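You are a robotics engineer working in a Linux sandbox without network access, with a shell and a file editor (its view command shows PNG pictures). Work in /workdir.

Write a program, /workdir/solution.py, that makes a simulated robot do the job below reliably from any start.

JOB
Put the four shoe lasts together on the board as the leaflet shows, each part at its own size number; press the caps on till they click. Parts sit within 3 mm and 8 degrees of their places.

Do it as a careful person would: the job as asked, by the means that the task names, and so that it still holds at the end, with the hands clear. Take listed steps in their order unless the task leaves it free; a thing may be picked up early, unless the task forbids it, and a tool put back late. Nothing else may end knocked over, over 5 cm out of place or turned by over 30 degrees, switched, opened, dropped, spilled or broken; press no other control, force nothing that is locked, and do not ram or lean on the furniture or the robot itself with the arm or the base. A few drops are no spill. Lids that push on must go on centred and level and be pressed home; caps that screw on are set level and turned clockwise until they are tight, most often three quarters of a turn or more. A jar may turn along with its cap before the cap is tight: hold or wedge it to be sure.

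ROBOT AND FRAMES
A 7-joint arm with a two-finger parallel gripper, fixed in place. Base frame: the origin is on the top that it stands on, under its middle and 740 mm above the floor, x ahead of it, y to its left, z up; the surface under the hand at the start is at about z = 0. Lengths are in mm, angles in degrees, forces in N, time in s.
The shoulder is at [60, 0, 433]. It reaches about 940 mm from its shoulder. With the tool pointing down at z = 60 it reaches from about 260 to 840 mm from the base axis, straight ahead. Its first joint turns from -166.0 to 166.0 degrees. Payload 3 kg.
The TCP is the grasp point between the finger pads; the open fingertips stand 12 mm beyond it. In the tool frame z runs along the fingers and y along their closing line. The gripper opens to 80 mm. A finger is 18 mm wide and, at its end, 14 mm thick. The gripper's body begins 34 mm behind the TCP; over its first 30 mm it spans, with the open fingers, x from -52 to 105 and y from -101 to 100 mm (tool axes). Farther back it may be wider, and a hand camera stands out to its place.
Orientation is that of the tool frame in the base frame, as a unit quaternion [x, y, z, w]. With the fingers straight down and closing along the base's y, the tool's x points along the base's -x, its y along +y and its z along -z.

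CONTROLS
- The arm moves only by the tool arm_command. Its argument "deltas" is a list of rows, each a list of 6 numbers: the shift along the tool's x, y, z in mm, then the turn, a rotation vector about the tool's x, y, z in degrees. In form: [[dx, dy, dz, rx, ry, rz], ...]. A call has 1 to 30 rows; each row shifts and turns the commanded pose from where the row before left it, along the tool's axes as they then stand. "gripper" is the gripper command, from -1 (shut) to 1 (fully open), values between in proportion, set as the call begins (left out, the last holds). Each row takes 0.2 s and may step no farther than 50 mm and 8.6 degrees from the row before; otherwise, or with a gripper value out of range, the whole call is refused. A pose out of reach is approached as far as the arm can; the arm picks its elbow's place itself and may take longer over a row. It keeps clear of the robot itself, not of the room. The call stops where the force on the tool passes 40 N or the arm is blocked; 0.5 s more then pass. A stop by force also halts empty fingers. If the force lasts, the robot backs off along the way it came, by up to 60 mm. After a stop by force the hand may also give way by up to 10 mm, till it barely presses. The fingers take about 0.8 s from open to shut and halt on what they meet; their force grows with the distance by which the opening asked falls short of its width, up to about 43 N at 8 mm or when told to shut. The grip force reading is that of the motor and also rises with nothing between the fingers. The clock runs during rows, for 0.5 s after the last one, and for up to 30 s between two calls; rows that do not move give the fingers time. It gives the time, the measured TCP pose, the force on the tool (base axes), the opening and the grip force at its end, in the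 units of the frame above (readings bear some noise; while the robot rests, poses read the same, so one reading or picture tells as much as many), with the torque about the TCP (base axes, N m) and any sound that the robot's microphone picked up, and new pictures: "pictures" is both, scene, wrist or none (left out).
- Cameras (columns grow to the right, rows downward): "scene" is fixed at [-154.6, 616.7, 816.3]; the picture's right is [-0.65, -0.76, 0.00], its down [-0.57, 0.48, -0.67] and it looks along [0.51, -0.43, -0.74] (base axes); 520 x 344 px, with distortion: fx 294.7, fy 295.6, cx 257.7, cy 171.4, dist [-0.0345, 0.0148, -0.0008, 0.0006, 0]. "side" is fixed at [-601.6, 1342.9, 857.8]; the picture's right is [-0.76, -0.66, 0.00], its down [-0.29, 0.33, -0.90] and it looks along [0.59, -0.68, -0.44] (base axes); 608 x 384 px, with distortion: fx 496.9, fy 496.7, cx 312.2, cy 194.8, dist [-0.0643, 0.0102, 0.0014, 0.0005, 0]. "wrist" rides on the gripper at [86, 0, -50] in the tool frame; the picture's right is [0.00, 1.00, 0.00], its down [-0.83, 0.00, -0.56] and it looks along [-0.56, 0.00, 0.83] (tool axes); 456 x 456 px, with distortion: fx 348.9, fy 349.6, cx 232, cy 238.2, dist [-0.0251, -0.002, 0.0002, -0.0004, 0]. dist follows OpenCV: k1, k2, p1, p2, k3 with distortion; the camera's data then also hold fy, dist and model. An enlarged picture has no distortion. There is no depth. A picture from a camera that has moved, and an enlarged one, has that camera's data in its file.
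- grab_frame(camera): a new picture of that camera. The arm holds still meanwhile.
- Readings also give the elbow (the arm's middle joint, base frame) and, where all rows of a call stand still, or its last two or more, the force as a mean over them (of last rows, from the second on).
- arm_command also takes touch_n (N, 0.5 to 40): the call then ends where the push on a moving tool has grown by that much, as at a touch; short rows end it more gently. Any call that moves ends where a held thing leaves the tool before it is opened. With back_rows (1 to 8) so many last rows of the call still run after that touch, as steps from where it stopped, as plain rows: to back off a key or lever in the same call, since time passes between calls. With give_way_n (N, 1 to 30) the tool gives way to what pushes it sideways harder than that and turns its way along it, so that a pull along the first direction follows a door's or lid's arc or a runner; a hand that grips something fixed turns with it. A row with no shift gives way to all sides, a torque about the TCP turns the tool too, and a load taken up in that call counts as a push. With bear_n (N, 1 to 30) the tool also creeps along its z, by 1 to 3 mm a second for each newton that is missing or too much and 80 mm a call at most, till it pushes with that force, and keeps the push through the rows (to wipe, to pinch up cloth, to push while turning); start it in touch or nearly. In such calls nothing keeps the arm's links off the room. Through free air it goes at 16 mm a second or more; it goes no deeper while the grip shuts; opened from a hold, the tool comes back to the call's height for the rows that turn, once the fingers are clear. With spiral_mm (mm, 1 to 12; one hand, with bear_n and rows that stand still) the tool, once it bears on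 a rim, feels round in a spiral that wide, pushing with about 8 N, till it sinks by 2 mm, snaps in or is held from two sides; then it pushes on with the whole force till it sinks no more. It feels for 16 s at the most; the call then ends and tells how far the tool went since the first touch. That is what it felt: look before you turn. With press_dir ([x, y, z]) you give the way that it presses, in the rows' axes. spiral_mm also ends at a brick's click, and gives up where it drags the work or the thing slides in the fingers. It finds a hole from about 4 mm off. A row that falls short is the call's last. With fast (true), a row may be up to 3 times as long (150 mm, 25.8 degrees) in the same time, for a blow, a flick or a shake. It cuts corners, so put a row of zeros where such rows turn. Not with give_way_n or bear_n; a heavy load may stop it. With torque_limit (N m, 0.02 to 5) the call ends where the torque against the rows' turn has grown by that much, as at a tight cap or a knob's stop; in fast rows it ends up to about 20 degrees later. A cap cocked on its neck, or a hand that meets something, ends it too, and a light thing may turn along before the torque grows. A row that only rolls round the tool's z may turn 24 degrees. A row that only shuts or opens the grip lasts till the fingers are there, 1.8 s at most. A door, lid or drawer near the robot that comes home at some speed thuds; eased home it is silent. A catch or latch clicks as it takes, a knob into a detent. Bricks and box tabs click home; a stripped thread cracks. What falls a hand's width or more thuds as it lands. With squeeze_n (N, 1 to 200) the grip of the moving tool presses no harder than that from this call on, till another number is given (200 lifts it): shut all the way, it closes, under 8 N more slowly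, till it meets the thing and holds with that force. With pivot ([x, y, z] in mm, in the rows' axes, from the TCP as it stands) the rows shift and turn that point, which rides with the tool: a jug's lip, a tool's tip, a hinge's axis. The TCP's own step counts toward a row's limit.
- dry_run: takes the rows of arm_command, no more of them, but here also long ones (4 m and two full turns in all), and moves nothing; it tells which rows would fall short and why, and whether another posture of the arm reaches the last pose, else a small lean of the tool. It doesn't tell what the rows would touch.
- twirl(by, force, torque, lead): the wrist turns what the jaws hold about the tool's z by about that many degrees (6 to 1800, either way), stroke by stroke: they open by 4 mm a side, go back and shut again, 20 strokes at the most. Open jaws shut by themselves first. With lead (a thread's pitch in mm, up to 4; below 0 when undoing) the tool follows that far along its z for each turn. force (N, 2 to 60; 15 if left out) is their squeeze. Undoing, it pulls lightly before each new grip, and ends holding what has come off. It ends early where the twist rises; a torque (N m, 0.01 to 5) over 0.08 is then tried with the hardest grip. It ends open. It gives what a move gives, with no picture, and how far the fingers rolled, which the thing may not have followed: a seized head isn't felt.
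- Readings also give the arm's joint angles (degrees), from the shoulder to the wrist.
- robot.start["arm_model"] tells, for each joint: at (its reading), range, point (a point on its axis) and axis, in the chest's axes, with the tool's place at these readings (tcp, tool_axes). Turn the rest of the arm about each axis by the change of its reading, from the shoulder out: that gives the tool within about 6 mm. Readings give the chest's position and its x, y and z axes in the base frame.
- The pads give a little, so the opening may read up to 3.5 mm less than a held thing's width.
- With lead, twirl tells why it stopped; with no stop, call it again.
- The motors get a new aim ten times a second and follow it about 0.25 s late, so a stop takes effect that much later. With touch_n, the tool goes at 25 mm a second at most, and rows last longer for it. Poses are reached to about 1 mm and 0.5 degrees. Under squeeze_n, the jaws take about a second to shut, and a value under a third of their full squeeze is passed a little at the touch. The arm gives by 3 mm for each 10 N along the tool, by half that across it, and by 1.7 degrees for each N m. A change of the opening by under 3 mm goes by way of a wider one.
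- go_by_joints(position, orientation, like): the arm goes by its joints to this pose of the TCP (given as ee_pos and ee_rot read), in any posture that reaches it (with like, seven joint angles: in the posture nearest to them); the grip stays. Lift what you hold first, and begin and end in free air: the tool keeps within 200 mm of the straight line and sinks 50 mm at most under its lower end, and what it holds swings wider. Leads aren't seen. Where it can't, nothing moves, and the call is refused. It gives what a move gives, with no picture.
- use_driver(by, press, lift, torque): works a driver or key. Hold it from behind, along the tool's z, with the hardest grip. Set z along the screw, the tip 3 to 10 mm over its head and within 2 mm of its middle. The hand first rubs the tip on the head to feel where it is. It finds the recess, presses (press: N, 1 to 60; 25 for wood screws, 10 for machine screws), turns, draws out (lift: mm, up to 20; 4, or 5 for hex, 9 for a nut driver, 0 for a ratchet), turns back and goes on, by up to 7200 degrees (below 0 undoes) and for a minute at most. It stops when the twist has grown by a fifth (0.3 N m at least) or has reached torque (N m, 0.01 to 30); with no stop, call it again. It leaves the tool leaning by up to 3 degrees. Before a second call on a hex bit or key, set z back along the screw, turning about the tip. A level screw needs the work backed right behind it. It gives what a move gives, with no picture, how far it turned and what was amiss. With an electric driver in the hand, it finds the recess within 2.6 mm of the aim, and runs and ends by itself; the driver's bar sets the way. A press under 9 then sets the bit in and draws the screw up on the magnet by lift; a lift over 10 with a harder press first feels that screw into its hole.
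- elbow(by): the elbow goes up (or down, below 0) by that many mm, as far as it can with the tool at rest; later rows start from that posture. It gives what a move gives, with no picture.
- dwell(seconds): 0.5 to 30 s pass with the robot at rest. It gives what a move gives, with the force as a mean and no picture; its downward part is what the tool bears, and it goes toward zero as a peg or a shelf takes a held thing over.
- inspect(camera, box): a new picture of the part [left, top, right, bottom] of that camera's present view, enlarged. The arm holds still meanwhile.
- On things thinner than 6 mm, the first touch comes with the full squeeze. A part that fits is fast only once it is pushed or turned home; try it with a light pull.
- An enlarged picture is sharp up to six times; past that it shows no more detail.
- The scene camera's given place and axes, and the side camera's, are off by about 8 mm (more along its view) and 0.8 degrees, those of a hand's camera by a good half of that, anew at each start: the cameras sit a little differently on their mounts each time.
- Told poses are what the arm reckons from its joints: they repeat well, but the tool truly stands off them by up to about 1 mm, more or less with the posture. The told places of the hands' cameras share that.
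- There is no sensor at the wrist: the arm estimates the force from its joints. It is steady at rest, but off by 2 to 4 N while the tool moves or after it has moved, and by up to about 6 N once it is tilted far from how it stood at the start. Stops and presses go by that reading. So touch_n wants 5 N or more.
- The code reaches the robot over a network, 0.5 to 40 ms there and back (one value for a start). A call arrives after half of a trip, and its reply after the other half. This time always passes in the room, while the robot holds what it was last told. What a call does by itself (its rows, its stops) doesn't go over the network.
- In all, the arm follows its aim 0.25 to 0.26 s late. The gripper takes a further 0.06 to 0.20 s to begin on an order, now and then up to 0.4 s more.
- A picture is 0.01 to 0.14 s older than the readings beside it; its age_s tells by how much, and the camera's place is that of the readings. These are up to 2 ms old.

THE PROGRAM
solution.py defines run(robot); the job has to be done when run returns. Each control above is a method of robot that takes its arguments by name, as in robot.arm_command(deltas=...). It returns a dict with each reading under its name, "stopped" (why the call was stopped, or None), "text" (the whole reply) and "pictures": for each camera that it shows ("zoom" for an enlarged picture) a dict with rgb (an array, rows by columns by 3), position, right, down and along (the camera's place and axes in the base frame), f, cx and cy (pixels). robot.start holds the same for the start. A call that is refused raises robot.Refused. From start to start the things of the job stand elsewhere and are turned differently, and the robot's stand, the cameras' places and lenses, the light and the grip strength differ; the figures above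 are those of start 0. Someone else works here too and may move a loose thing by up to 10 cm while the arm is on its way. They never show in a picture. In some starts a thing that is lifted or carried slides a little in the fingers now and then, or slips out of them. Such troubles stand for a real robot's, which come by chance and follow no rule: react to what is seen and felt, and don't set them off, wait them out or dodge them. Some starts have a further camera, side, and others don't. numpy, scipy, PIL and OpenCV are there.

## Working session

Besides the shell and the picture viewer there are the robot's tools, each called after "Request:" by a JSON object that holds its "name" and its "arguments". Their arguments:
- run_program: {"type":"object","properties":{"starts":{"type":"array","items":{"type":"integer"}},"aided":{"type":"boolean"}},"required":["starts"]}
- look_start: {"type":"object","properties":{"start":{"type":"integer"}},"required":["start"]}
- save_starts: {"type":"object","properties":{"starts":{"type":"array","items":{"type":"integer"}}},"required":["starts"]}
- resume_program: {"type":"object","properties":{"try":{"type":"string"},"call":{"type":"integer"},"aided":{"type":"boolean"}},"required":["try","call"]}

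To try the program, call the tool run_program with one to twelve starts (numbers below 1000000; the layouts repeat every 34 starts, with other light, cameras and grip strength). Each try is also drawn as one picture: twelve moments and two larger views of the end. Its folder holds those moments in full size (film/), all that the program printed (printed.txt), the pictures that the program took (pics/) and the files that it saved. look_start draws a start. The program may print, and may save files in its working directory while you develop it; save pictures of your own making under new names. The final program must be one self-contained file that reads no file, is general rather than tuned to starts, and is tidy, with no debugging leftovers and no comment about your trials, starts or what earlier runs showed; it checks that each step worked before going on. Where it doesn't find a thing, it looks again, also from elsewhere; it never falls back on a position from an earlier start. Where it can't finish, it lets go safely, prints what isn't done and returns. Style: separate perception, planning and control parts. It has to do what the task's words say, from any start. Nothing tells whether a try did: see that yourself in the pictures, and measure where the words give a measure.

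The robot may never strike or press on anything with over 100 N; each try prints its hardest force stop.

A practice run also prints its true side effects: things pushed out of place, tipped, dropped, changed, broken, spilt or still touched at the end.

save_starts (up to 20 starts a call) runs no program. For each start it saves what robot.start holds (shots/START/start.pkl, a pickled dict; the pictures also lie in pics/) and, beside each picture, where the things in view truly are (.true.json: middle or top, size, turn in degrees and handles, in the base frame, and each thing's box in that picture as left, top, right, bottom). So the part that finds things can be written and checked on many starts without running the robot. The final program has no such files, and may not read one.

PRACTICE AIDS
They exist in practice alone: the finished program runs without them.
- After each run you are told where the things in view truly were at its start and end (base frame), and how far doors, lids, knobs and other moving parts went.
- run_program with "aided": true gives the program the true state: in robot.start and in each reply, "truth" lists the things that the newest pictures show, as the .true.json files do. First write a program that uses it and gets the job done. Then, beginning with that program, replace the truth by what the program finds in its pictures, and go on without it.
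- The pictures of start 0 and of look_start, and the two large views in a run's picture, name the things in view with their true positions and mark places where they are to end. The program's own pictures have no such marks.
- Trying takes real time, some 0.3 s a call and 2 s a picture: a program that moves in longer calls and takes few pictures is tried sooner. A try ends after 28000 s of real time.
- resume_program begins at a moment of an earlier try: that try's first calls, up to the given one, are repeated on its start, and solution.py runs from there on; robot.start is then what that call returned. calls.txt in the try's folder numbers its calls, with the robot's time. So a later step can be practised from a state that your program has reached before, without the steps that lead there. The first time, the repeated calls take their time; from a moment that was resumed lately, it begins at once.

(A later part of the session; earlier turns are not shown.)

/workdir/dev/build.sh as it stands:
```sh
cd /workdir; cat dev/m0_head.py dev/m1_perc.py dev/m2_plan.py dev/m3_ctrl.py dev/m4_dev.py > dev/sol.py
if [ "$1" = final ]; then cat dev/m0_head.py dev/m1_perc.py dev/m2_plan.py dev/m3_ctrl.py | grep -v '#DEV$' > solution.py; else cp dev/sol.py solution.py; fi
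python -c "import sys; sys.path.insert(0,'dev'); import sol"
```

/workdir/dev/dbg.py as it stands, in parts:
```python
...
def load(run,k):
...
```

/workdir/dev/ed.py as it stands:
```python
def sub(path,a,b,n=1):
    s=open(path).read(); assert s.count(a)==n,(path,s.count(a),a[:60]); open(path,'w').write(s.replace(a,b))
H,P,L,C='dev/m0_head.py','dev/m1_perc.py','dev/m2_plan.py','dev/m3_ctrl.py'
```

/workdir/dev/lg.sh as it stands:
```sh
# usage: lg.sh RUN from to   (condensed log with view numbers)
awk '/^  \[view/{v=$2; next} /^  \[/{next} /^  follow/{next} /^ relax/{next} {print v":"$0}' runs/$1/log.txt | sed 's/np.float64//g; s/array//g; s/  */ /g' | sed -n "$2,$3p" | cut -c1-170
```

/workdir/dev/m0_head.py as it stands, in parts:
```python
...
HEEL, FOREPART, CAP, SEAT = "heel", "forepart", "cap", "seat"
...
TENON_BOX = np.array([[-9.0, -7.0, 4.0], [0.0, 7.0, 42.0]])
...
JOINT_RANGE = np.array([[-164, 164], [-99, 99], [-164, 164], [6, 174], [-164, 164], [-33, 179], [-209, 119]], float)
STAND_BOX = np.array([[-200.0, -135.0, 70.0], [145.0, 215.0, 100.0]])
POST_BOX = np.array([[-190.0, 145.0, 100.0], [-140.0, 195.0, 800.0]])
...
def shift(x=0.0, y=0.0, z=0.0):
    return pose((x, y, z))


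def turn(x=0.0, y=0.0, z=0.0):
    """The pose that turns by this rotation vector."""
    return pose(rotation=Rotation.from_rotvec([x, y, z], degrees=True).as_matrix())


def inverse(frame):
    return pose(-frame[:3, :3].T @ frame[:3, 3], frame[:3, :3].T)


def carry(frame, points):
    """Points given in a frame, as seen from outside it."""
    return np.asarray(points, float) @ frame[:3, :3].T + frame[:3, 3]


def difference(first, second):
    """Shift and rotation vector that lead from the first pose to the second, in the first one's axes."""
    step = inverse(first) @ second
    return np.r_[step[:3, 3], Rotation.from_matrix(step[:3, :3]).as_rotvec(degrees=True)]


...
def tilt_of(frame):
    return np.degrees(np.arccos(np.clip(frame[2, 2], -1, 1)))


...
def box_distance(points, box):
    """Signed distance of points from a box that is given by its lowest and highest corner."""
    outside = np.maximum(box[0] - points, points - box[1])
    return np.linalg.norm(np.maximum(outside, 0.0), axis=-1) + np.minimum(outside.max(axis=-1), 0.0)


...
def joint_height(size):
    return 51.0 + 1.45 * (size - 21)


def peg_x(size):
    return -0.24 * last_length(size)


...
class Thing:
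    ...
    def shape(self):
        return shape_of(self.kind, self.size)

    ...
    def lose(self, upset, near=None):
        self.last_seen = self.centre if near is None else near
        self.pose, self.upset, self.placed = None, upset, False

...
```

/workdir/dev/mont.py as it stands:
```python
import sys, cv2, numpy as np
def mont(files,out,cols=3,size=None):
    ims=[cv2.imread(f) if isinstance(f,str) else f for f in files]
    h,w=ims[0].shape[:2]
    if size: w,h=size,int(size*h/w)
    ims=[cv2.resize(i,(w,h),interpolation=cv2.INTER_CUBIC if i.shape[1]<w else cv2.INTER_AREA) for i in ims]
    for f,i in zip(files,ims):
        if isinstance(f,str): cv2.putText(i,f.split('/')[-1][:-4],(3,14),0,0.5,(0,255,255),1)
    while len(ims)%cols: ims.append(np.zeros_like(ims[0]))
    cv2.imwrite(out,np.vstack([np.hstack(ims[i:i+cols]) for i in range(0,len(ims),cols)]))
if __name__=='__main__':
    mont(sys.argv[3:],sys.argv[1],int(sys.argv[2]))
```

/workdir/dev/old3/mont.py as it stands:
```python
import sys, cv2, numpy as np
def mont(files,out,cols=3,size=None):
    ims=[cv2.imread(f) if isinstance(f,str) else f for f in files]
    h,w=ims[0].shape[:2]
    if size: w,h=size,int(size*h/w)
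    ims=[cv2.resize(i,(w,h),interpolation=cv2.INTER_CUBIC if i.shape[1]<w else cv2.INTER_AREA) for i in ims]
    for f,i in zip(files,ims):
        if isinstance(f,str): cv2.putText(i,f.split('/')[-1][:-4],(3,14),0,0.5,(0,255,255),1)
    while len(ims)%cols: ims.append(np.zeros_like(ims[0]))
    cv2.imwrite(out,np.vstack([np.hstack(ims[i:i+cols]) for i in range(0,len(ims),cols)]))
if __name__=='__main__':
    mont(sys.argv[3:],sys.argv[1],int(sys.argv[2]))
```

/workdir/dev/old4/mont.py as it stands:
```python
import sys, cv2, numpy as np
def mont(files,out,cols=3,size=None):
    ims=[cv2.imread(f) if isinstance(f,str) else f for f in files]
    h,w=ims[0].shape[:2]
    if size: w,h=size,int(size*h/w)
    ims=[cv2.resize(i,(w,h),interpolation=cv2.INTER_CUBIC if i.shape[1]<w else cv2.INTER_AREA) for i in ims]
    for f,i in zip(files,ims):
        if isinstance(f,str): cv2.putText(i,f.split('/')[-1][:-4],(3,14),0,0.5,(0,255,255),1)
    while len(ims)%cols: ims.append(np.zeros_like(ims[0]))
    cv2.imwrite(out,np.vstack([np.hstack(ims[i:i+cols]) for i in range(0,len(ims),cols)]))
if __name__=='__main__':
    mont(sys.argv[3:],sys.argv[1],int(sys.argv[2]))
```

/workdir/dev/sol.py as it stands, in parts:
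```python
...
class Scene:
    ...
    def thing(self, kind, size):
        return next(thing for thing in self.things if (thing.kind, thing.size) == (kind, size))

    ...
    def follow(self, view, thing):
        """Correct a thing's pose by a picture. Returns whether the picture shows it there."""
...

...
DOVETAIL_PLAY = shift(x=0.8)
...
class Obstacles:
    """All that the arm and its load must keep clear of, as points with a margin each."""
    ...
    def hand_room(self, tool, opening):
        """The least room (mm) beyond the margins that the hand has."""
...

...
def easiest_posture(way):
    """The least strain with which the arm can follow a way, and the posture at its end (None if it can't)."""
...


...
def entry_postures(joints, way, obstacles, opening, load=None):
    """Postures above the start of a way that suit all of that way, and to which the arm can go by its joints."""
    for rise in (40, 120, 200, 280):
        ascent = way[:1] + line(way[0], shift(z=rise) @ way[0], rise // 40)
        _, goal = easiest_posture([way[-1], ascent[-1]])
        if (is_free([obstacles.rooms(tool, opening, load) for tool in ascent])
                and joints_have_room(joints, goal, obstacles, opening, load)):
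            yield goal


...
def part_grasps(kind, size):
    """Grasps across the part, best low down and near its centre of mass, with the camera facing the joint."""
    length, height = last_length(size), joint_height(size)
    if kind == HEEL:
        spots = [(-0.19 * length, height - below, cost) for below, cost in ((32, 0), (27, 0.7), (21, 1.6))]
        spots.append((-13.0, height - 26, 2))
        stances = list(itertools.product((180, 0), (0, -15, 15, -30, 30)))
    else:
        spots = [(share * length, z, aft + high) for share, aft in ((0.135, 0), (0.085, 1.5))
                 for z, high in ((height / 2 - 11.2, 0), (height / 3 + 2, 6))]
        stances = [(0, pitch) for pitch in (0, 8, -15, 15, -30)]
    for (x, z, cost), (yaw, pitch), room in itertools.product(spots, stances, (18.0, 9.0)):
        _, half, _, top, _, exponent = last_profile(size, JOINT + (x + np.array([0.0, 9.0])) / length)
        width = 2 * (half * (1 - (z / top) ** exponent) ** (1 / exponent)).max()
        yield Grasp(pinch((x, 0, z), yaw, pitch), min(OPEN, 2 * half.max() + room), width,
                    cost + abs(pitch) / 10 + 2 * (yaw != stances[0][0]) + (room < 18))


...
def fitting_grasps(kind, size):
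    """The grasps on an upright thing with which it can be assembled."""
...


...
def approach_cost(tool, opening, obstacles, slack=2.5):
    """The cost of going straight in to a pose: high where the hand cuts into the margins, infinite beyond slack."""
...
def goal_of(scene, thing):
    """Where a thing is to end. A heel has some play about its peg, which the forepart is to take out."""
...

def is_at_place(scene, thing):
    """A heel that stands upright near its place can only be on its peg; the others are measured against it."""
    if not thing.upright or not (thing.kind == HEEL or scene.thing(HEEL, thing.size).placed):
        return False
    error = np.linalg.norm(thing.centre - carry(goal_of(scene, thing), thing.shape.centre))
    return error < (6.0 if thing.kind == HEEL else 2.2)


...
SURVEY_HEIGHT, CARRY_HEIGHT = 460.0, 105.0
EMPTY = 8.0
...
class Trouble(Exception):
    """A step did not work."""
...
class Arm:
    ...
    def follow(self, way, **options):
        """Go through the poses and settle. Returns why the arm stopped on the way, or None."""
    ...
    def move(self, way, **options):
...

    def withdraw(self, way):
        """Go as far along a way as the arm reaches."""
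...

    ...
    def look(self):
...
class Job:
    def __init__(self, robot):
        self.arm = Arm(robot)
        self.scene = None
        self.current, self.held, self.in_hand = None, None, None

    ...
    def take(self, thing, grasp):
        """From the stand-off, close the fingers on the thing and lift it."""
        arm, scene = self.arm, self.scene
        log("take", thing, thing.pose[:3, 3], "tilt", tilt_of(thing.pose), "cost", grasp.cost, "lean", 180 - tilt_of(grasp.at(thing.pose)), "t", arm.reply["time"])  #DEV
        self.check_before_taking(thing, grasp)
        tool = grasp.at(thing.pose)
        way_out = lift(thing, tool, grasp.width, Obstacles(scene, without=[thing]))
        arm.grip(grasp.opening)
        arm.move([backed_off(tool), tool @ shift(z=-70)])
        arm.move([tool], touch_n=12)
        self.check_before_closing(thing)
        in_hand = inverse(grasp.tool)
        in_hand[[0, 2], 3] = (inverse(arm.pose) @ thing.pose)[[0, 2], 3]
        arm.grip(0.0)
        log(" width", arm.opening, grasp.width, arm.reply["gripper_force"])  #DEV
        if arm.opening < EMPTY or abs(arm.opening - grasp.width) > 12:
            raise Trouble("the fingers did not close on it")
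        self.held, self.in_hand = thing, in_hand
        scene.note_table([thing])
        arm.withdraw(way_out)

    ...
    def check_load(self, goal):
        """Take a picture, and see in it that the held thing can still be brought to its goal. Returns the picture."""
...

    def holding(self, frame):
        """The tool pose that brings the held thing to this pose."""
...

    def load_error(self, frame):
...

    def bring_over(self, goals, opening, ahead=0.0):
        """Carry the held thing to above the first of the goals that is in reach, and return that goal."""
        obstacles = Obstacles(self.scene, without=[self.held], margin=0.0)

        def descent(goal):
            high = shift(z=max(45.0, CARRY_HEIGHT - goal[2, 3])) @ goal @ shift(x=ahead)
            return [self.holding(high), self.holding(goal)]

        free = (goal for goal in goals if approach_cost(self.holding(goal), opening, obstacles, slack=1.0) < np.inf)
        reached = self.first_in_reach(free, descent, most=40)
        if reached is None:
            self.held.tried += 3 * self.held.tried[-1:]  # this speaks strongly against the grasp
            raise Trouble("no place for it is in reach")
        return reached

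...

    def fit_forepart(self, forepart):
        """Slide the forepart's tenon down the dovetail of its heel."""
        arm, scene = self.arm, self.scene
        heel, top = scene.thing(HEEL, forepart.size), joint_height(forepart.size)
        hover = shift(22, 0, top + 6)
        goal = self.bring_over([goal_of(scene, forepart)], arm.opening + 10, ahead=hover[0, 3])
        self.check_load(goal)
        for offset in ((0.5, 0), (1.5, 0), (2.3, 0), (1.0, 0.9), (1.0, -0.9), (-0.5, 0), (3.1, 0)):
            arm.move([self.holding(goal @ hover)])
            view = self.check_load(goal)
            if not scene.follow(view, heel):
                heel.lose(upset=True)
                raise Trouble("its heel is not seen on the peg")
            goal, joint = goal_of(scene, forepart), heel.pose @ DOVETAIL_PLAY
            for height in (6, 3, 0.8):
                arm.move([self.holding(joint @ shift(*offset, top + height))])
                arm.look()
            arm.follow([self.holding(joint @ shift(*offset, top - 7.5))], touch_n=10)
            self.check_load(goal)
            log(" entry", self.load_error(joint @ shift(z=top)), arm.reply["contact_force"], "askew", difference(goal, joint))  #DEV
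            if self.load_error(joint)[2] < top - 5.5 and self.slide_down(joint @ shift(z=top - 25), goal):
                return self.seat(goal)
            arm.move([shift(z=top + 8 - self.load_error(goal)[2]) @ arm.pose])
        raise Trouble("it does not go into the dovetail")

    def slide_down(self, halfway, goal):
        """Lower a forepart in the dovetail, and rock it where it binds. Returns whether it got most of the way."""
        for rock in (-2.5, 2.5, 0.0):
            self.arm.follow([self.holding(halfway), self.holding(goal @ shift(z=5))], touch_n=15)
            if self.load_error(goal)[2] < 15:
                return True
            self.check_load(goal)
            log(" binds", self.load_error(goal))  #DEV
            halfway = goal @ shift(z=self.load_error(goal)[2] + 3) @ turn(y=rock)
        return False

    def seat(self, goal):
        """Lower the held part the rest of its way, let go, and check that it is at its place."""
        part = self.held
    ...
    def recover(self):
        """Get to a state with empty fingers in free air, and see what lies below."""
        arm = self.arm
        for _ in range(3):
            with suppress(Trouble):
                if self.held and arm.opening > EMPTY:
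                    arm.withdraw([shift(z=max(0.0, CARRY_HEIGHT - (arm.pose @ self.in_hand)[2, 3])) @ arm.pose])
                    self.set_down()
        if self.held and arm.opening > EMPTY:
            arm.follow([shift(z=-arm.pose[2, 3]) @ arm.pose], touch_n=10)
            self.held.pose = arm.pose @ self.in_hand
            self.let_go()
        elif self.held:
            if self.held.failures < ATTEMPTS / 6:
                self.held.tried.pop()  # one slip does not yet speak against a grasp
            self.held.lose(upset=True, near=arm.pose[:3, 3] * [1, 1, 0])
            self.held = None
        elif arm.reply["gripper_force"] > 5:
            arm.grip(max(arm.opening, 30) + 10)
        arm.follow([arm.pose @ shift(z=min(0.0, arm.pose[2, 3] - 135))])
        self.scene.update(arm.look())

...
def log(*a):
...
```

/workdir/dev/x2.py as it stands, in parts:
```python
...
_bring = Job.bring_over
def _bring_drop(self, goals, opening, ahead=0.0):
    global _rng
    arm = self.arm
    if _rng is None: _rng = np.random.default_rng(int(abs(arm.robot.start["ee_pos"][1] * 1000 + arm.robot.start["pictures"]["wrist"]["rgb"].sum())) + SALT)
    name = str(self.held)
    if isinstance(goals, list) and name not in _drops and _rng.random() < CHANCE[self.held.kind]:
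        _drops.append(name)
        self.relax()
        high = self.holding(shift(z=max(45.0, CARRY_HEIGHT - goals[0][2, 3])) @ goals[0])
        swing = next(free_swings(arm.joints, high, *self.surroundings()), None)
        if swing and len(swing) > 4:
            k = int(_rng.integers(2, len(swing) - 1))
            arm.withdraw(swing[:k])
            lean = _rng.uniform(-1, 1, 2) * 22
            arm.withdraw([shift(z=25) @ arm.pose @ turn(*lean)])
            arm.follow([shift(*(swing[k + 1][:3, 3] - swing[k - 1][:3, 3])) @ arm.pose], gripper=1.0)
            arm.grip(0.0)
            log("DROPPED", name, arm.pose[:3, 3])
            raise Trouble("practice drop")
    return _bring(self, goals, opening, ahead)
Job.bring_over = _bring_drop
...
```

```bash
cd /workdir && cat > /tmp/e3.py <<'EOF'
import sys; sys.path.insert(0,'dev')
from ed import *
sub(H,"STAND_BOX = np.array([[-200.0, -135.0, 70.0], [145.0, 215.0, 100.0]])","STAND_BOX = np.array([[-200.0, -135.0, 69.0], [147.0, 216.0, 101.0]])")
sub(L,"(height / 3 + 2, 6))]","(height / 3 + 2, 4.5))]")
sub(L,'''def is_at_place(scene, thing):''','''def dovetail_way(forepart, joint):
    """The poses of a forepart from where it waits, in sight of the dovetail, to where its tenon has entered.

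    Where the robot's stand overhangs the place, it comes from the side with its toe dipped, to pass beneath.
    """
    top, foot = joint_height(forepart.size), shift(z=TENON_BOX[0, 2])
    column = STAND_BOX + [[0, 0, 0], [0, 0, 500]]

    def first_clear(steps, room):
        return next((step for step in steps
                     if box_distance(carry(joint @ step, forepart.shape.skin), column).min() > room), steps[0])

    def dipped(height):
        return first_clear([shift(z=top + height) @ foot @ turn(y=dip) @ inverse(foot) for dip in range(30)], 2.0)

    waiting = first_clear([shift(22, 0, top + 6)] + [shift(0, y, top + 6) for y in sorted(range(-50, 51, 5), key=abs)], 7.0)
    beside = shift(*waiting[:2, 3]) @ dipped(6)
    return [joint @ step for step in (waiting, beside, *map(dipped, (6, 3, 0.8, -7.5)))]


def is_at_place(scene, thing):''')
EOF
python /tmp/e3.py; sh dev/build.sh; export OMP_NUM_THREADS=1 OPENBLAS_NUM_THREADS=1; cat > /tmp/t5.py <<'EOF'
import sys; sys.path.insert(0,'dev')
from dbg import *
v,sc,_=load('025_start30',150); th=sc.thing(FOREPART,21); goal=goal_of(sc,th)
for yaw in (-3.5,0,3.5):
    J=goal@shift(x=peg_x(21))@turn(z=yaw)@shift(x=-peg_x(21))
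    print(yaw,[difference(J,p).round(1)[[0,1,2,4]].tolist() for p in dovetail_way(th,J@shift(.5,0))])
way=dovetail_way(th,goal)+[goal]; ob=Obstacles(sc,without=[th]); ob0=Obstacles(sc,without=[th],margin=0.)
for g in sorted(fitting_grasps(FOREPART,21),key=lambda g:g.cost):
    c=approach_cost(goal@g.tool,g.width+10,ob,slack=1.5)
    if g.opening<60: continue
    W=[p@g.tool for p in way]; e,j=easiest_posture(W)
    print('%.1f'%g.cost,g.tool[:3,3].round(),round(np.degrees(np.arcsin(g.tool[0,2]))),'goal %.1f'%c,'room %.1f'%ob.hand_room(goal@g.tool,g.width+10),'way room',np.array([ob.hand_room(w,g.width) for w in W]).round(),'strain %.1f'%e,j if j is None else j.round(), [round(easiest_posture([w])[0],1) for w in W])
EOF
python /tmp/t5.py | sed 's/np.float64//g'
```

```text
-3.5 [[0.5, 35.0, 57.0, 0.0], [-1.0, 35.0, 57.3, 22.0], [-1.0, 0.0, 57.3, 22.0], [-0.8, 0.0, 54.2, 19.0], [-0.7, 0.0, 52.0, 17.0], [-0.1, 0.0, 43.5, 9.0]]
0 [[0.5, 25.0, 57.0, 0.0], [-0.9, 25.0, 57.2, 20.0], [-0.9, 0.0, 57.2, 20.0], [-0.7, 0.0, 54.2, 17.0], [-0.5, -0.0, 51.9, 15.0], [-0.1, 0.0, 43.5, 8.0]]
3.5 [[0.5, 20.0, 57.0, 0.0], [-0.7, 20.0, 57.2, 17.0], [-0.7, 0.0, 57.2, 17.0], [-0.5, -0.0, 54.1, 15.0], [-0.4, -0.0, 51.9, 13.0], [0.1, -0.0, 43.5, 6.0]]
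0.0 [19.  0. 26.] 0 goal inf room -7.8 way room [10.  5.  5.  6.  7.  6. -8.] strain 2.9 [  36.   37.    7.  148. -136.    6.  -47.] [(1.3), (2.9), (2.7), (2.6), (2.5), (2.1), (0.6)]
0.8 [17.  0. 26.] 8 goal inf room -3.3 way room [10. 10.  9. 10. 10. 10. -3.] strain 2.4 [  56.   40.  -11.  143. -126.   -9.  -52.] [(0.5), (2.4), (2.3), (2.1), (2.0), (1.1), (0.0)]
1.5 [22.  0. 26.] -15 goal inf room -15.0 way room [ 10. -25. -21. -17. -11.  -7. -15.] strain inf None [(2.6), (inf), (inf), (inf), (5.5), (3.0), (2.5)]
1.5 [16.  0. 26.] 15 goal inf room -4.7 way room [10. 10. 10. 10. 10. 10. -5.] strain 2.5 [  63.   46.  -14.  133. -145.  -21.  -28.] [(0.2), (1.9), (1.8), (1.6), (1.2), (0.4), (0.0)]
1.5 [12.  0. 26.] 0 goal inf room -4.5 way room [10.  9.  8.  9.  9. 10. -4.] strain 2.9 [  39.   37.    5.  146. -137.    5.  -46.] [(1.1), (2.9), (2.7), (2.5), (2.4), (2.0), (0.3)]
2.3 [10.  0. 26.] 8 goal 3.2 room -1.3 way room [10. 10. 10. 10. 10. 10. -1.] strain 2.4 [  58.   41.  -13.  141. -126.  -11.  -52.] [(0.4), (2.4), (2.3), (2.1), (1.9), (0.8), (0.0)]
3.0 [25.  0. 25.] -30 goal inf room -26.8 way room [-16. -46. -48. -38. -38. -25. -27.] strain inf None [(inf), (2.4), (2.3), (2.5), (2.7), (inf), (inf)]
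3.0 [15.  0. 26.] -15 goal inf room -13.7 way room [ 10. -23. -19. -11.  -7.  -6. -14.] strain inf None [(2.5), (inf), (inf), (inf), (5.1), (2.9), (2.5)]
3.0 [ 9.  0. 26.] 15 goal inf room -5.4 way room [10. 10. 10. 10. 10. 10. -5.] strain 2.7 [  63.   46.  -13.  131. -148.  -22.  -24.] [(0.1), (1.8), (1.8), (1.5), (0.9), (0.3), (0.0)]
4.5 [19.  0. 31.] 0 goal inf room -7.8 way room [10.  8.  5.  6.  7. 10. -8.] strain 3.0 [  38.   36.    6.  148. -137.    5.  -46.] [(1.3), (3.0), (2.7), (2.6), (2.5), (2.1), (0.6)]
4.5 [18.  0. 25.] -30 goal inf room -26.2 way room [-12. -50. -42. -38. -38. -25. -26.] strain inf None [(inf), (2.5), (2.4), (2.7), (3.0), (inf), (inf)]
5.3 [17.  0. 31.] 8 goal inf room -3.2 way room [10. 10.  9. 10. 10. 10. -3.] strain 2.4 [  58.   40.  -12.  143. -127.  -10.  -50.] [(0.6), (2.4), (2.3), (2.1), (2.0), (1.2), (0.1)]
6.0 [22.  0. 31.] -15 goal inf room -18.4 way room [ 10. -29. -25. -16. -11.  -3. -18.] strain inf None [(2.6), (inf), (inf), (inf), (5.5), (3.0), (2.5)]
6.0 [16.  0. 31.] 15 goal 0.4 room -0.2 way room [10. 10. 10. 10. 10. 10. -0.] strain 2.6 [  63.   45.  -13.  133. -148.  -21.  -24.] [(0.3), (1.9), (1.8), (1.6), (1.3), (0.4), (0.0)]
6.0 [12.  0. 31.] 0 goal inf room -4.5 way room [10. 10. 10. 10. 10. 10. -4.] strain 2.9 [  40.   36.    4.  146. -137.    4.  -44.] [(1.2), (2.9), (2.7), (2.5), (2.4), (2.0), (0.3)]
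6.8 [10.  0. 31.] 8 goal 0.7 room 1.7 way room [10. 10. 10. 10. 10. 10.  1.] strain 2.4 [  60.   40.  -14.  142. -125.  -12.  -52.] [(0.5), (2.4), (2.3), (2.1), (1.9), (0.9), (0.0)]
7.5 [25.  0. 29.] -30 goal inf room -26.4 way room [-16. -48. -46. -39. -38. -27. -26.] strain inf None [(inf), (2.5), (2.3), (2.5), (2.8), (inf), (inf)]
7.5 [15.  0. 31.] -15 goal inf room -14.2 way room [ 10. -27. -24. -11.  -9.  -2. -14.] strain inf None [(2.5), (inf), (inf), (5.8), (5.1), (2.9), (2.5)]
7.5 [ 9.  0. 31.] 15 goal 1.7 room -0.8 way room [10. 10. 10. 10. 10. 10. -1.] strain 2.8 [  63.   46.  -13.  131. -149.  -22.  -23.] [(0.2), (1.8), (1.7), (1.5), (1.0), (0.3), (0.0)]
9.0 [18.  0. 29.] -30 goal inf room -25.7 way room [ -9. -50. -40. -38. -38. -25. -26.] strain inf None [(inf), (2.5), (2.4), (2.7), (3.1), (inf), (inf)]
```

```bash
cd /workdir && cat > /tmp/e4.py <<'EOF'
import sys; sys.path.insert(0,'dev')
from ed import *
s=open(L).read(); a=s.index("def dovetail_way"); b=s.index("def is_at_place")
s=s[:a]+'''def dovetail_way(forepart, joint):
    """The poses of a forepart from where it waits, in sight of the dovetail, to where its tenon has entered.

    Where the robot's stand overhangs the place, it comes from the side with its toe dipped, to pass beneath.
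    """
    level, foot = joint @ shift(z=joint_height(forepart.size)), shift(z=TENON_BOX[0, 2])
    column = STAND_BOX + [[0, 0, 0], [0, 0, 500]]

    def first_clear(steps, room):
        return next((step for step in steps
                     if box_distance(carry(level @ step, forepart.shape.skin), column).min() > room), steps[0])

    def dipped(height):
        return first_clear([shift(z=height) @ foot @ turn(y=dip) @ inverse(foot) for dip in range(25)], 2.0)

    waiting = first_clear([shift(22, 0, 6)] + [shift(0, y, 6) for y in sorted(range(-50, 51, 5), key=abs)], 7.0)
    if tilt_of(dipped(6)) > 0:
        steps = [shift(y=waiting[1, 3]) @ dipped(2.5), dipped(2.5), dipped(1.6)]
    else:
        steps = [shift(z=6), shift(z=3)]
    return [level @ step for step in (waiting, *steps, dipped(0.8), dipped(-7.5))]


'''+s[b:]
open(L,'w').write(s)
sub(L,"_, goal = easiest_posture([way[-1], ascent[-1]])","_, goal = easiest_posture(way + ascent[-1:])")
sub(C,'''    def bring_over(self, goals, opening, ahead=0.0):
        """Carry the held thing to above the first of the goals that is in reach, and return that goal."""
''','''    def bring_over(self, goals, opening, via=()):
        """Carry the held thing to above the first of the goals that is in reach via these poses. Returns that goal."""
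''')
sub(C,'''            high = shift(z=max(45.0, CARRY_HEIGHT - goal[2, 3])) @ goal @ shift(x=ahead)
            return [self.holding(high), self.holding(goal)]
''','''            frames = [*via, goal]
            high = shift(z=max(goal[2, 3] + 45.0, CARRY_HEIGHT) - frames[0][2, 3]) @ frames[0]
            return [self.holding(frame) for frame in (high, *frames)]
''')
s=open(C).read(); a=s.index("    def fit_forepart"); b=s.index("    def slide_down")
s=s[:a]+'''    def fit_forepart(self, forepart):
        """Slide the forepart's tenon down the dovetail of its heel."""
        arm, scene = self.arm, self.scene
        heel, goal = scene.thing(HEEL, forepart.size), goal_of(scene, forepart)
        way = dovetail_way(forepart, goal)
        self.bring_over([goal], arm.opening + 10, via=way)
        self.check_load(goal)
        for offset in ((0.5, 0), (1.5, 0), (2.3, 0), (1.0, 0.9), (1.0, -0.9), (-0.5, 0), (3.1, 0)):
            arm.move([self.holding(way[0])])
            if not scene.follow(self.check_load(goal), heel):
                heel.lose(upset=True)
                raise Trouble("its heel is not seen on the peg")
            goal, joint = goal_of(scene, forepart), heel.pose @ DOVETAIL_PLAY
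            way = dovetail_way(forepart, joint @ shift(*offset))
            self.way_back = way[::-1]
            if self.enter(way, goal) and self.slide_down(joint @ shift(z=joint_height(forepart.size) - 25), goal):
                self.way_back = []
                return self.seat(goal)
            self.back_out()
        raise Trouble("it does not go into the dovetail")

    def enter(self, way, goal):
        """Bring a forepart's tenon into the dovetail, in steps that let the arm settle. Returns whether it went in."""
        for frame in way[1:-1]:
            self.arm.move([self.holding(frame)])
            self.arm.look()
        self.arm.follow([self.holding(way[-1])], touch_n=10)
        self.check_load(goal)
        log(" entry", self.load_error(way[-1]), self.arm.reply["contact_force"], "askew", difference(goal, way[-1]))  #DEV
        return self.load_error(way[-1])[2] < 2

    def back_out(self):
        """Take the held thing back along the way by which it came, from the height that it has got to."""
        height, way, self.way_back = (self.arm.pose @ self.in_hand)[2, 3], self.way_back, []
        if way := [self.holding(frame) for frame in way if frame[2, 3] > height - 1]:
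            self.arm.move(way)

'''+s[b:]
open(C,'w').write(s)
sub(C,"self.current, self.held, self.in_hand = None, None, None","self.current, self.held, self.in_hand, self.way_back = None, None, None, []")
sub(C,'''                if self.held and arm.opening > EMPTY:
                    arm.withdraw(''','''                if self.held and arm.opening > EMPTY:
                    self.back_out()
                    arm.withdraw(''')
sub(C,"        self.held, self.in_hand = thing, in_hand\n","        self.held, self.in_hand, self.way_back = thing, in_hand, []\n")
EOF
python /tmp/e4.py; sh dev/build.sh; export OMP_NUM_THREADS=1 OPENBLAS_NUM_THREADS=1; python /tmp/t5.py | sed 's/np.float64//g' | grep -v "goal inf"; sed -i 's/ahead=0.0/via=()/; s/opening, ahead)/opening, via)/' dev/x2.py; sh dev/lg.sh 027_start59 1 2000 | grep "entry\|binds" ; sh dev/lg.sh 027_start60 1 2000 | grep "entry\|binds"
```

```text
-3.5 [[0.5, 35.0, 57.0, 0.0], [-0.8, 35.0, 53.7, 19.0], [-0.8, 0.0, 53.7, 19.0], [-0.7, -0.0, 52.8, 18.0], [-0.7, 0.0, 52.0, 17.0], [-0.1, 0.0, 43.5, 9.0]]
0 [[0.5, 25.0, 57.0, 0.0], [-0.7, 25.0, 53.7, 17.0], [-0.7, 0.0, 53.7, 17.0], [-0.6, -0.0, 52.8, 16.0], [-0.5, -0.0, 51.9, 15.0], [-0.1, 0.0, 43.5, 8.0]]
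3.5 [[0.5, 20.0, 57.0, 0.0], [-0.5, 20.0, 53.6, 14.0], [-0.5, -0.0, 53.6, 14.0], [-0.5, -0.0, 52.7, 14.0], [-0.4, -0.0, 51.9, 13.0], [0.1, -0.0, 43.5, 6.0]]
2.3 [10.  0. 26.] 8 goal 3.2 room -1.3 way room [10. 10. 10. 10. 10. 10. -1.] strain 2.1 [  59.   40.  -15.  143. -118.  -11.  -60.] [(0.4), (2.1), (2.0), (2.0), (1.9), (0.8), (0.0)]
6.0 [16.  0. 31.] 15 goal 0.4 room -0.2 way room [10. 10. 10. 10. 10. 10. -0.] strain 2.1 [  34.   34.    8.  158.  -54.    7. -130.] [(0.3), (1.5), (1.5), (1.5), (1.3), (0.4), (0.0)]
6.8 [10.  0. 31.] 8 goal 0.7 room 1.7 way room [10. 10. 10. 10. 10. 10.  1.] strain 2.1 [  61.   40.  -16.  144. -117.  -12.  -60.] [(0.5), (2.1), (2.0), (2.0), (1.9), (0.9), (0.0)]
7.5 [ 9.  0. 31.] 15 goal 1.7 room -0.8 way room [10. 10. 10. 10. 10. 10. -1.] strain 1.6 [  26.   35.   14.  156.  -61.   11. -125.] [(0.2), (1.4), (1.3), (1.3), (1.0), (0.3), (0.0)]
54: entry [ 0.68 0.35 -6.74 -0.07 -0.17 0.07] [0.7, -1.1, -0.2] askew [-0. -0.47 -0. 0. 0. -0.78]
63: entry [ 1.46 -0.07 -8.21 -0.1 -0.16 -0.13] [0.6, -1.4, -0.2] askew [-0. -0.22 -0. 0. 0. -0.33]
72: entry [ 0.68 -0.52 -7.37 0.13 -0.15 0.38] [1.3, 0.1, -0.2] askew [-0. -0.49 -0. 0. 0. -0.69]
81: entry [ 0.92 -0.49 -7.56 -0.04 -0.08 -0.1 ] [0.6, -0.8, -1.1] askew [-0. -0.25 0. 0. -0. -0.33]
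41: entry [ 1.14 -0.11 -7.36 -0.11 -0.69 0.01] [0.7, -1.5, -0.6] askew [-0. 0.18 -0. 0. 0. 0.3 ]
50: entry [ 1.25 0.08 -7.41 -0.07 0.34 0.15] [-0.2, -1.1, -1.3] askew [-0. 0.44 -0. 0. 0. 0.67]
51: binds [ 2.71 0.91 36.07 0.35 -9.37 0.46]
52: binds [-0.81 -0.37 39.13 -0.3 -2.22 0.01]
53: binds [-1.72 -1.13 41.01 -0.23 3.7 -0. ]
58: entry [ 1.25 -0.39 -7.9 -0.2 0.99 -0.18] [-0.9, -1.0, 0.2] askew [-0. 0.16 -0. 0. 0. 0.24]
59: binds [ 1.65 0.16 33.51 0.13 0.71 0.24]
60: binds [ 5.27 -0.74 25.12 -0.01 -13.52 0.06]
61: binds [ 3.74 -0.85 28.32 -0.1 -8.3 -0.15]
66: entry [ 0.21 -0.18 -1.06 -0.08 21.11 0.13] [-2.0, -0.4, 0.3] askew [-0. 0.1 -0. 0. 0. 0.15]
71: entry [ 1.16 1.1 -8. 0.15 -0.18 0.19] [-0.3, -1.0, -0.8] askew [-0.01 -0.74 -0. 0. 0. -1.13]
80: entry [ 0.58 0.51 -7.68 0.51 -0.11 -0.35] [-0.9, -2.1, 0.0] askew [-0. -0.34 -0. 0. 0. -0.48]
89: entry [-0.48 -0.29 -5.71 -0.08 2.62 0.02] [-0.2, -1.3, 1.7] askew [-0. 0.05 -0. 0. 0. 0.06]
112: entry [ 1.3 -0.07 -7.19 0.42 -0.49 -0.23] [1.6, -0.1, -0.6] askew [-0. -0.24 -0. 0. 0. -0.31]
```

Request:
{"name": "run_program", "arguments": {"starts": [64,98,132]}}

```text
start 64: the program ran to its end; ended at 491 s after 410 calls; force stops 0; side effects: none; picture: runs/029_start64/film.png
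truly, at the start (base frame, mm): heel block middle [416.0, -180.0, 30.0], turned -64.0 degrees; last forepart middle [157.0, 347.0, 25.0], turned 78.0 degrees; heel block middle [-85.0, 304.0, 32.0], turned -147.0 degrees; last forepart middle [682.0, -138.0, 27.0], turned -102.0 degrees; heel block middle [318.0, -159.0, 33.0], turned -79.0 degrees; last forepart middle [209.0, 471.0, 28.0], turned 104.0 degrees; heel block middle [127.0, 553.0, 35.0], turned 85.0 degrees; last forepart middle [573.0, -6.0, 30.0], turned 168.0 degrees; size cap middle [-10.0, 350.0, 6.0], turned 36.0 degrees; size cap middle [393.0, -311.0, 6.0], turned -102.0 degrees; size cap middle [548.0, -115.0, 6.0], turned 40.0 degrees; size cap middle [-70.0, 421.0, 6.0], turned -108.0 degrees; leaflet middle [467.0, 297.0, 133.0], turned -45.0 degrees
truly, at the end (base frame, mm): heel block middle [226.0, 252.0, 44.0], turned -44.0 degrees; last forepart middle [179.0, 205.0, 39.0], turned -44.0 degrees; heel block middle [293.0, 189.0, 46.0], turned -45.0 degrees; last forepart middle [242.0, 137.0, 41.0], turned -44.0 degrees; heel block middle [360.0, 126.0, 47.0], turned -45.0 degrees; last forepart middle [304.0, 70.0, 42.0], turned -44.0 degrees; heel block middle [427.0, 62.0, 49.0], turned -44.0 degrees; last forepart middle [366.0, 1.0, 44.0], turned -44.0 degrees; size cap middle [230.0, 256.0, 75.0], turned -169.0 degrees; size cap middle [297.0, 193.0, 78.0], turned -98.0 degrees; size cap middle [365.0, 130.0, 81.0], turned -175.0 degrees; size cap middle [432.0, 67.0, 84.0], turned 122.0 degrees; leaflet middle [467.0, 297.0, 133.0], turned -45.0 degrees
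All four lasts are together.

start 98: the program ran to its end; ended at 520 s after 431 calls; force stops 0; side effects: none; picture: runs/029_start98/film.png
truly, at the start (base frame, mm): heel block middle [416.0, -180.0, 30.0], turned -64.0 degrees; last forepart middle [157.0, 347.0, 25.0], turned 78.0 degrees; heel block middle [-85.0, 304.0, 32.0], turned -147.0 degrees; last forepart middle [682.0, -138.0, 27.0], turned -102.0 degrees; heel block middle [318.0, -159.0, 33.0], turned -79.0 degrees; last forepart middle [209.0, 471.0, 28.0], turned 104.0 degrees; heel block middle [127.0, 553.0, 35.0], turned 85.0 degrees; last forepart middle [573.0, -6.0, 30.0], turned 168.0 degrees; size cap middle [-10.0, 350.0, 6.0], turned 36.0 degrees; size cap middle [393.0, -311.0, 6.0], turned -102.0 degrees; size cap middle [548.0, -115.0, 6.0], turned 40.0 degrees; size cap middle [-70.0, 421.0, 6.0], turned -108.0 degrees
truly, at the end (base frame, mm): heel block middle [227.0, 252.0, 44.0], turned -44.0 degrees; last forepart middle [179.0, 205.0, 39.0], turned -44.0 degrees; heel block middle [293.0, 189.0, 46.0], turned -45.0 degrees; last forepart middle [241.0, 138.0, 41.0], turned -44.0 degrees; heel block middle [360.0, 125.0, 47.0], turned -45.0 degrees; last forepart middle [303.0, 70.0, 42.0], turned -45.0 degrees; heel block middle [427.0, 62.0, 49.0], turned -45.0 degrees; last forepart middle [366.0, 2.0, 44.0], turned -44.0 degrees; size cap middle [297.0, 193.0, 78.0], turned 173.0 degrees; size cap middle [365.0, 130.0, 81.0], turned -165.0 degrees; size cap middle [432.0, 67.0, 84.0], turned 123.0 degrees; leaflet middle [467.0, 297.0, 133.0], turned -45.0 degrees
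heel 23: the arm stopped: out of reach
All four lasts are together.

start 132: the program ran to its end; ended at 589 s after 496 calls; force stops 0; side effects: none; picture: runs/029_start132/film.png
truly, at the start (base frame, mm): heel block middle [416.0, -180.0, 30.0], turned -64.0 degrees; last forepart middle [157.0, 347.0, 25.0], turned 78.0 degrees; heel block middle [-85.0, 304.0, 32.0], turned -147.0 degrees; last forepart middle [682.0, -138.0, 27.0], turned -102.0 degrees; heel block middle [318.0, -159.0, 33.0], turned -79.0 degrees; last forepart middle [209.0, 471.0, 28.0], turned 104.0 degrees; heel block middle [127.0, 553.0, 35.0], turned 85.0 degrees; last forepart middle [573.0, -6.0, 30.0], turned 168.0 degrees; size cap middle [-10.0, 350.0, 6.0], turned 36.0 degrees; size cap middle [393.0, -311.0, 6.0], turned -102.0 degrees; size cap middle [548.0, -115.0, 6.0], turned 40.0 degrees; size cap middle [-70.0, 421.0, 6.0], turned -108.0 degrees; leaflet middle [467.0, 297.0, 133.0], turned -45.0 degrees
truly, at the end (base frame, mm): heel block middle [227.0, 252.0, 44.0], turned -45.0 degrees; last forepart middle [180.0, 206.0, 39.0], turned -44.0 degrees; heel block middle [293.0, 188.0, 46.0], turned -45.0 degrees; last forepart middle [241.0, 138.0, 41.0], turned -45.0 degrees; heel block middle [360.0, 125.0, 47.0], turned -44.0 degrees; last forepart middle [305.0, 69.0, 42.0], turned -44.0 degrees; heel block middle [427.0, 62.0, 49.0], turned -45.0 degrees; last forepart middle [367.0, 2.0, 44.0], turned -44.0 degrees; size cap middle [231.0, 255.0, 75.0], turned 82.0 degrees; size cap middle [297.0, 193.0, 78.0], turned 171.0 degrees; size cap middle [365.0, 130.0, 81.0], turned -164.0 degrees; size cap middle [432.0, 67.0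, 84.0], turned 166.0 degrees; leaflet middle [467.0, 297.0, 133.0], turned -45.0 degrees
heel 27: it is not between the fingers
forepart 23: the arm stopped: stopped in row 5: the held thing left the tool; the commanded pose is now the measured one
forepart 25: it has shifted in the fingers
All four lasts are together.
```

```bash
cd /workdir && sh dev/lg.sh 027_start60 1 2000 | sed -n '/^4[4-9]:take/,/^7[5-9]:take/p' | head -70; python dev/dbg.py 027_start60 47 50 51 52 59 60
```

```text
(no output)
```

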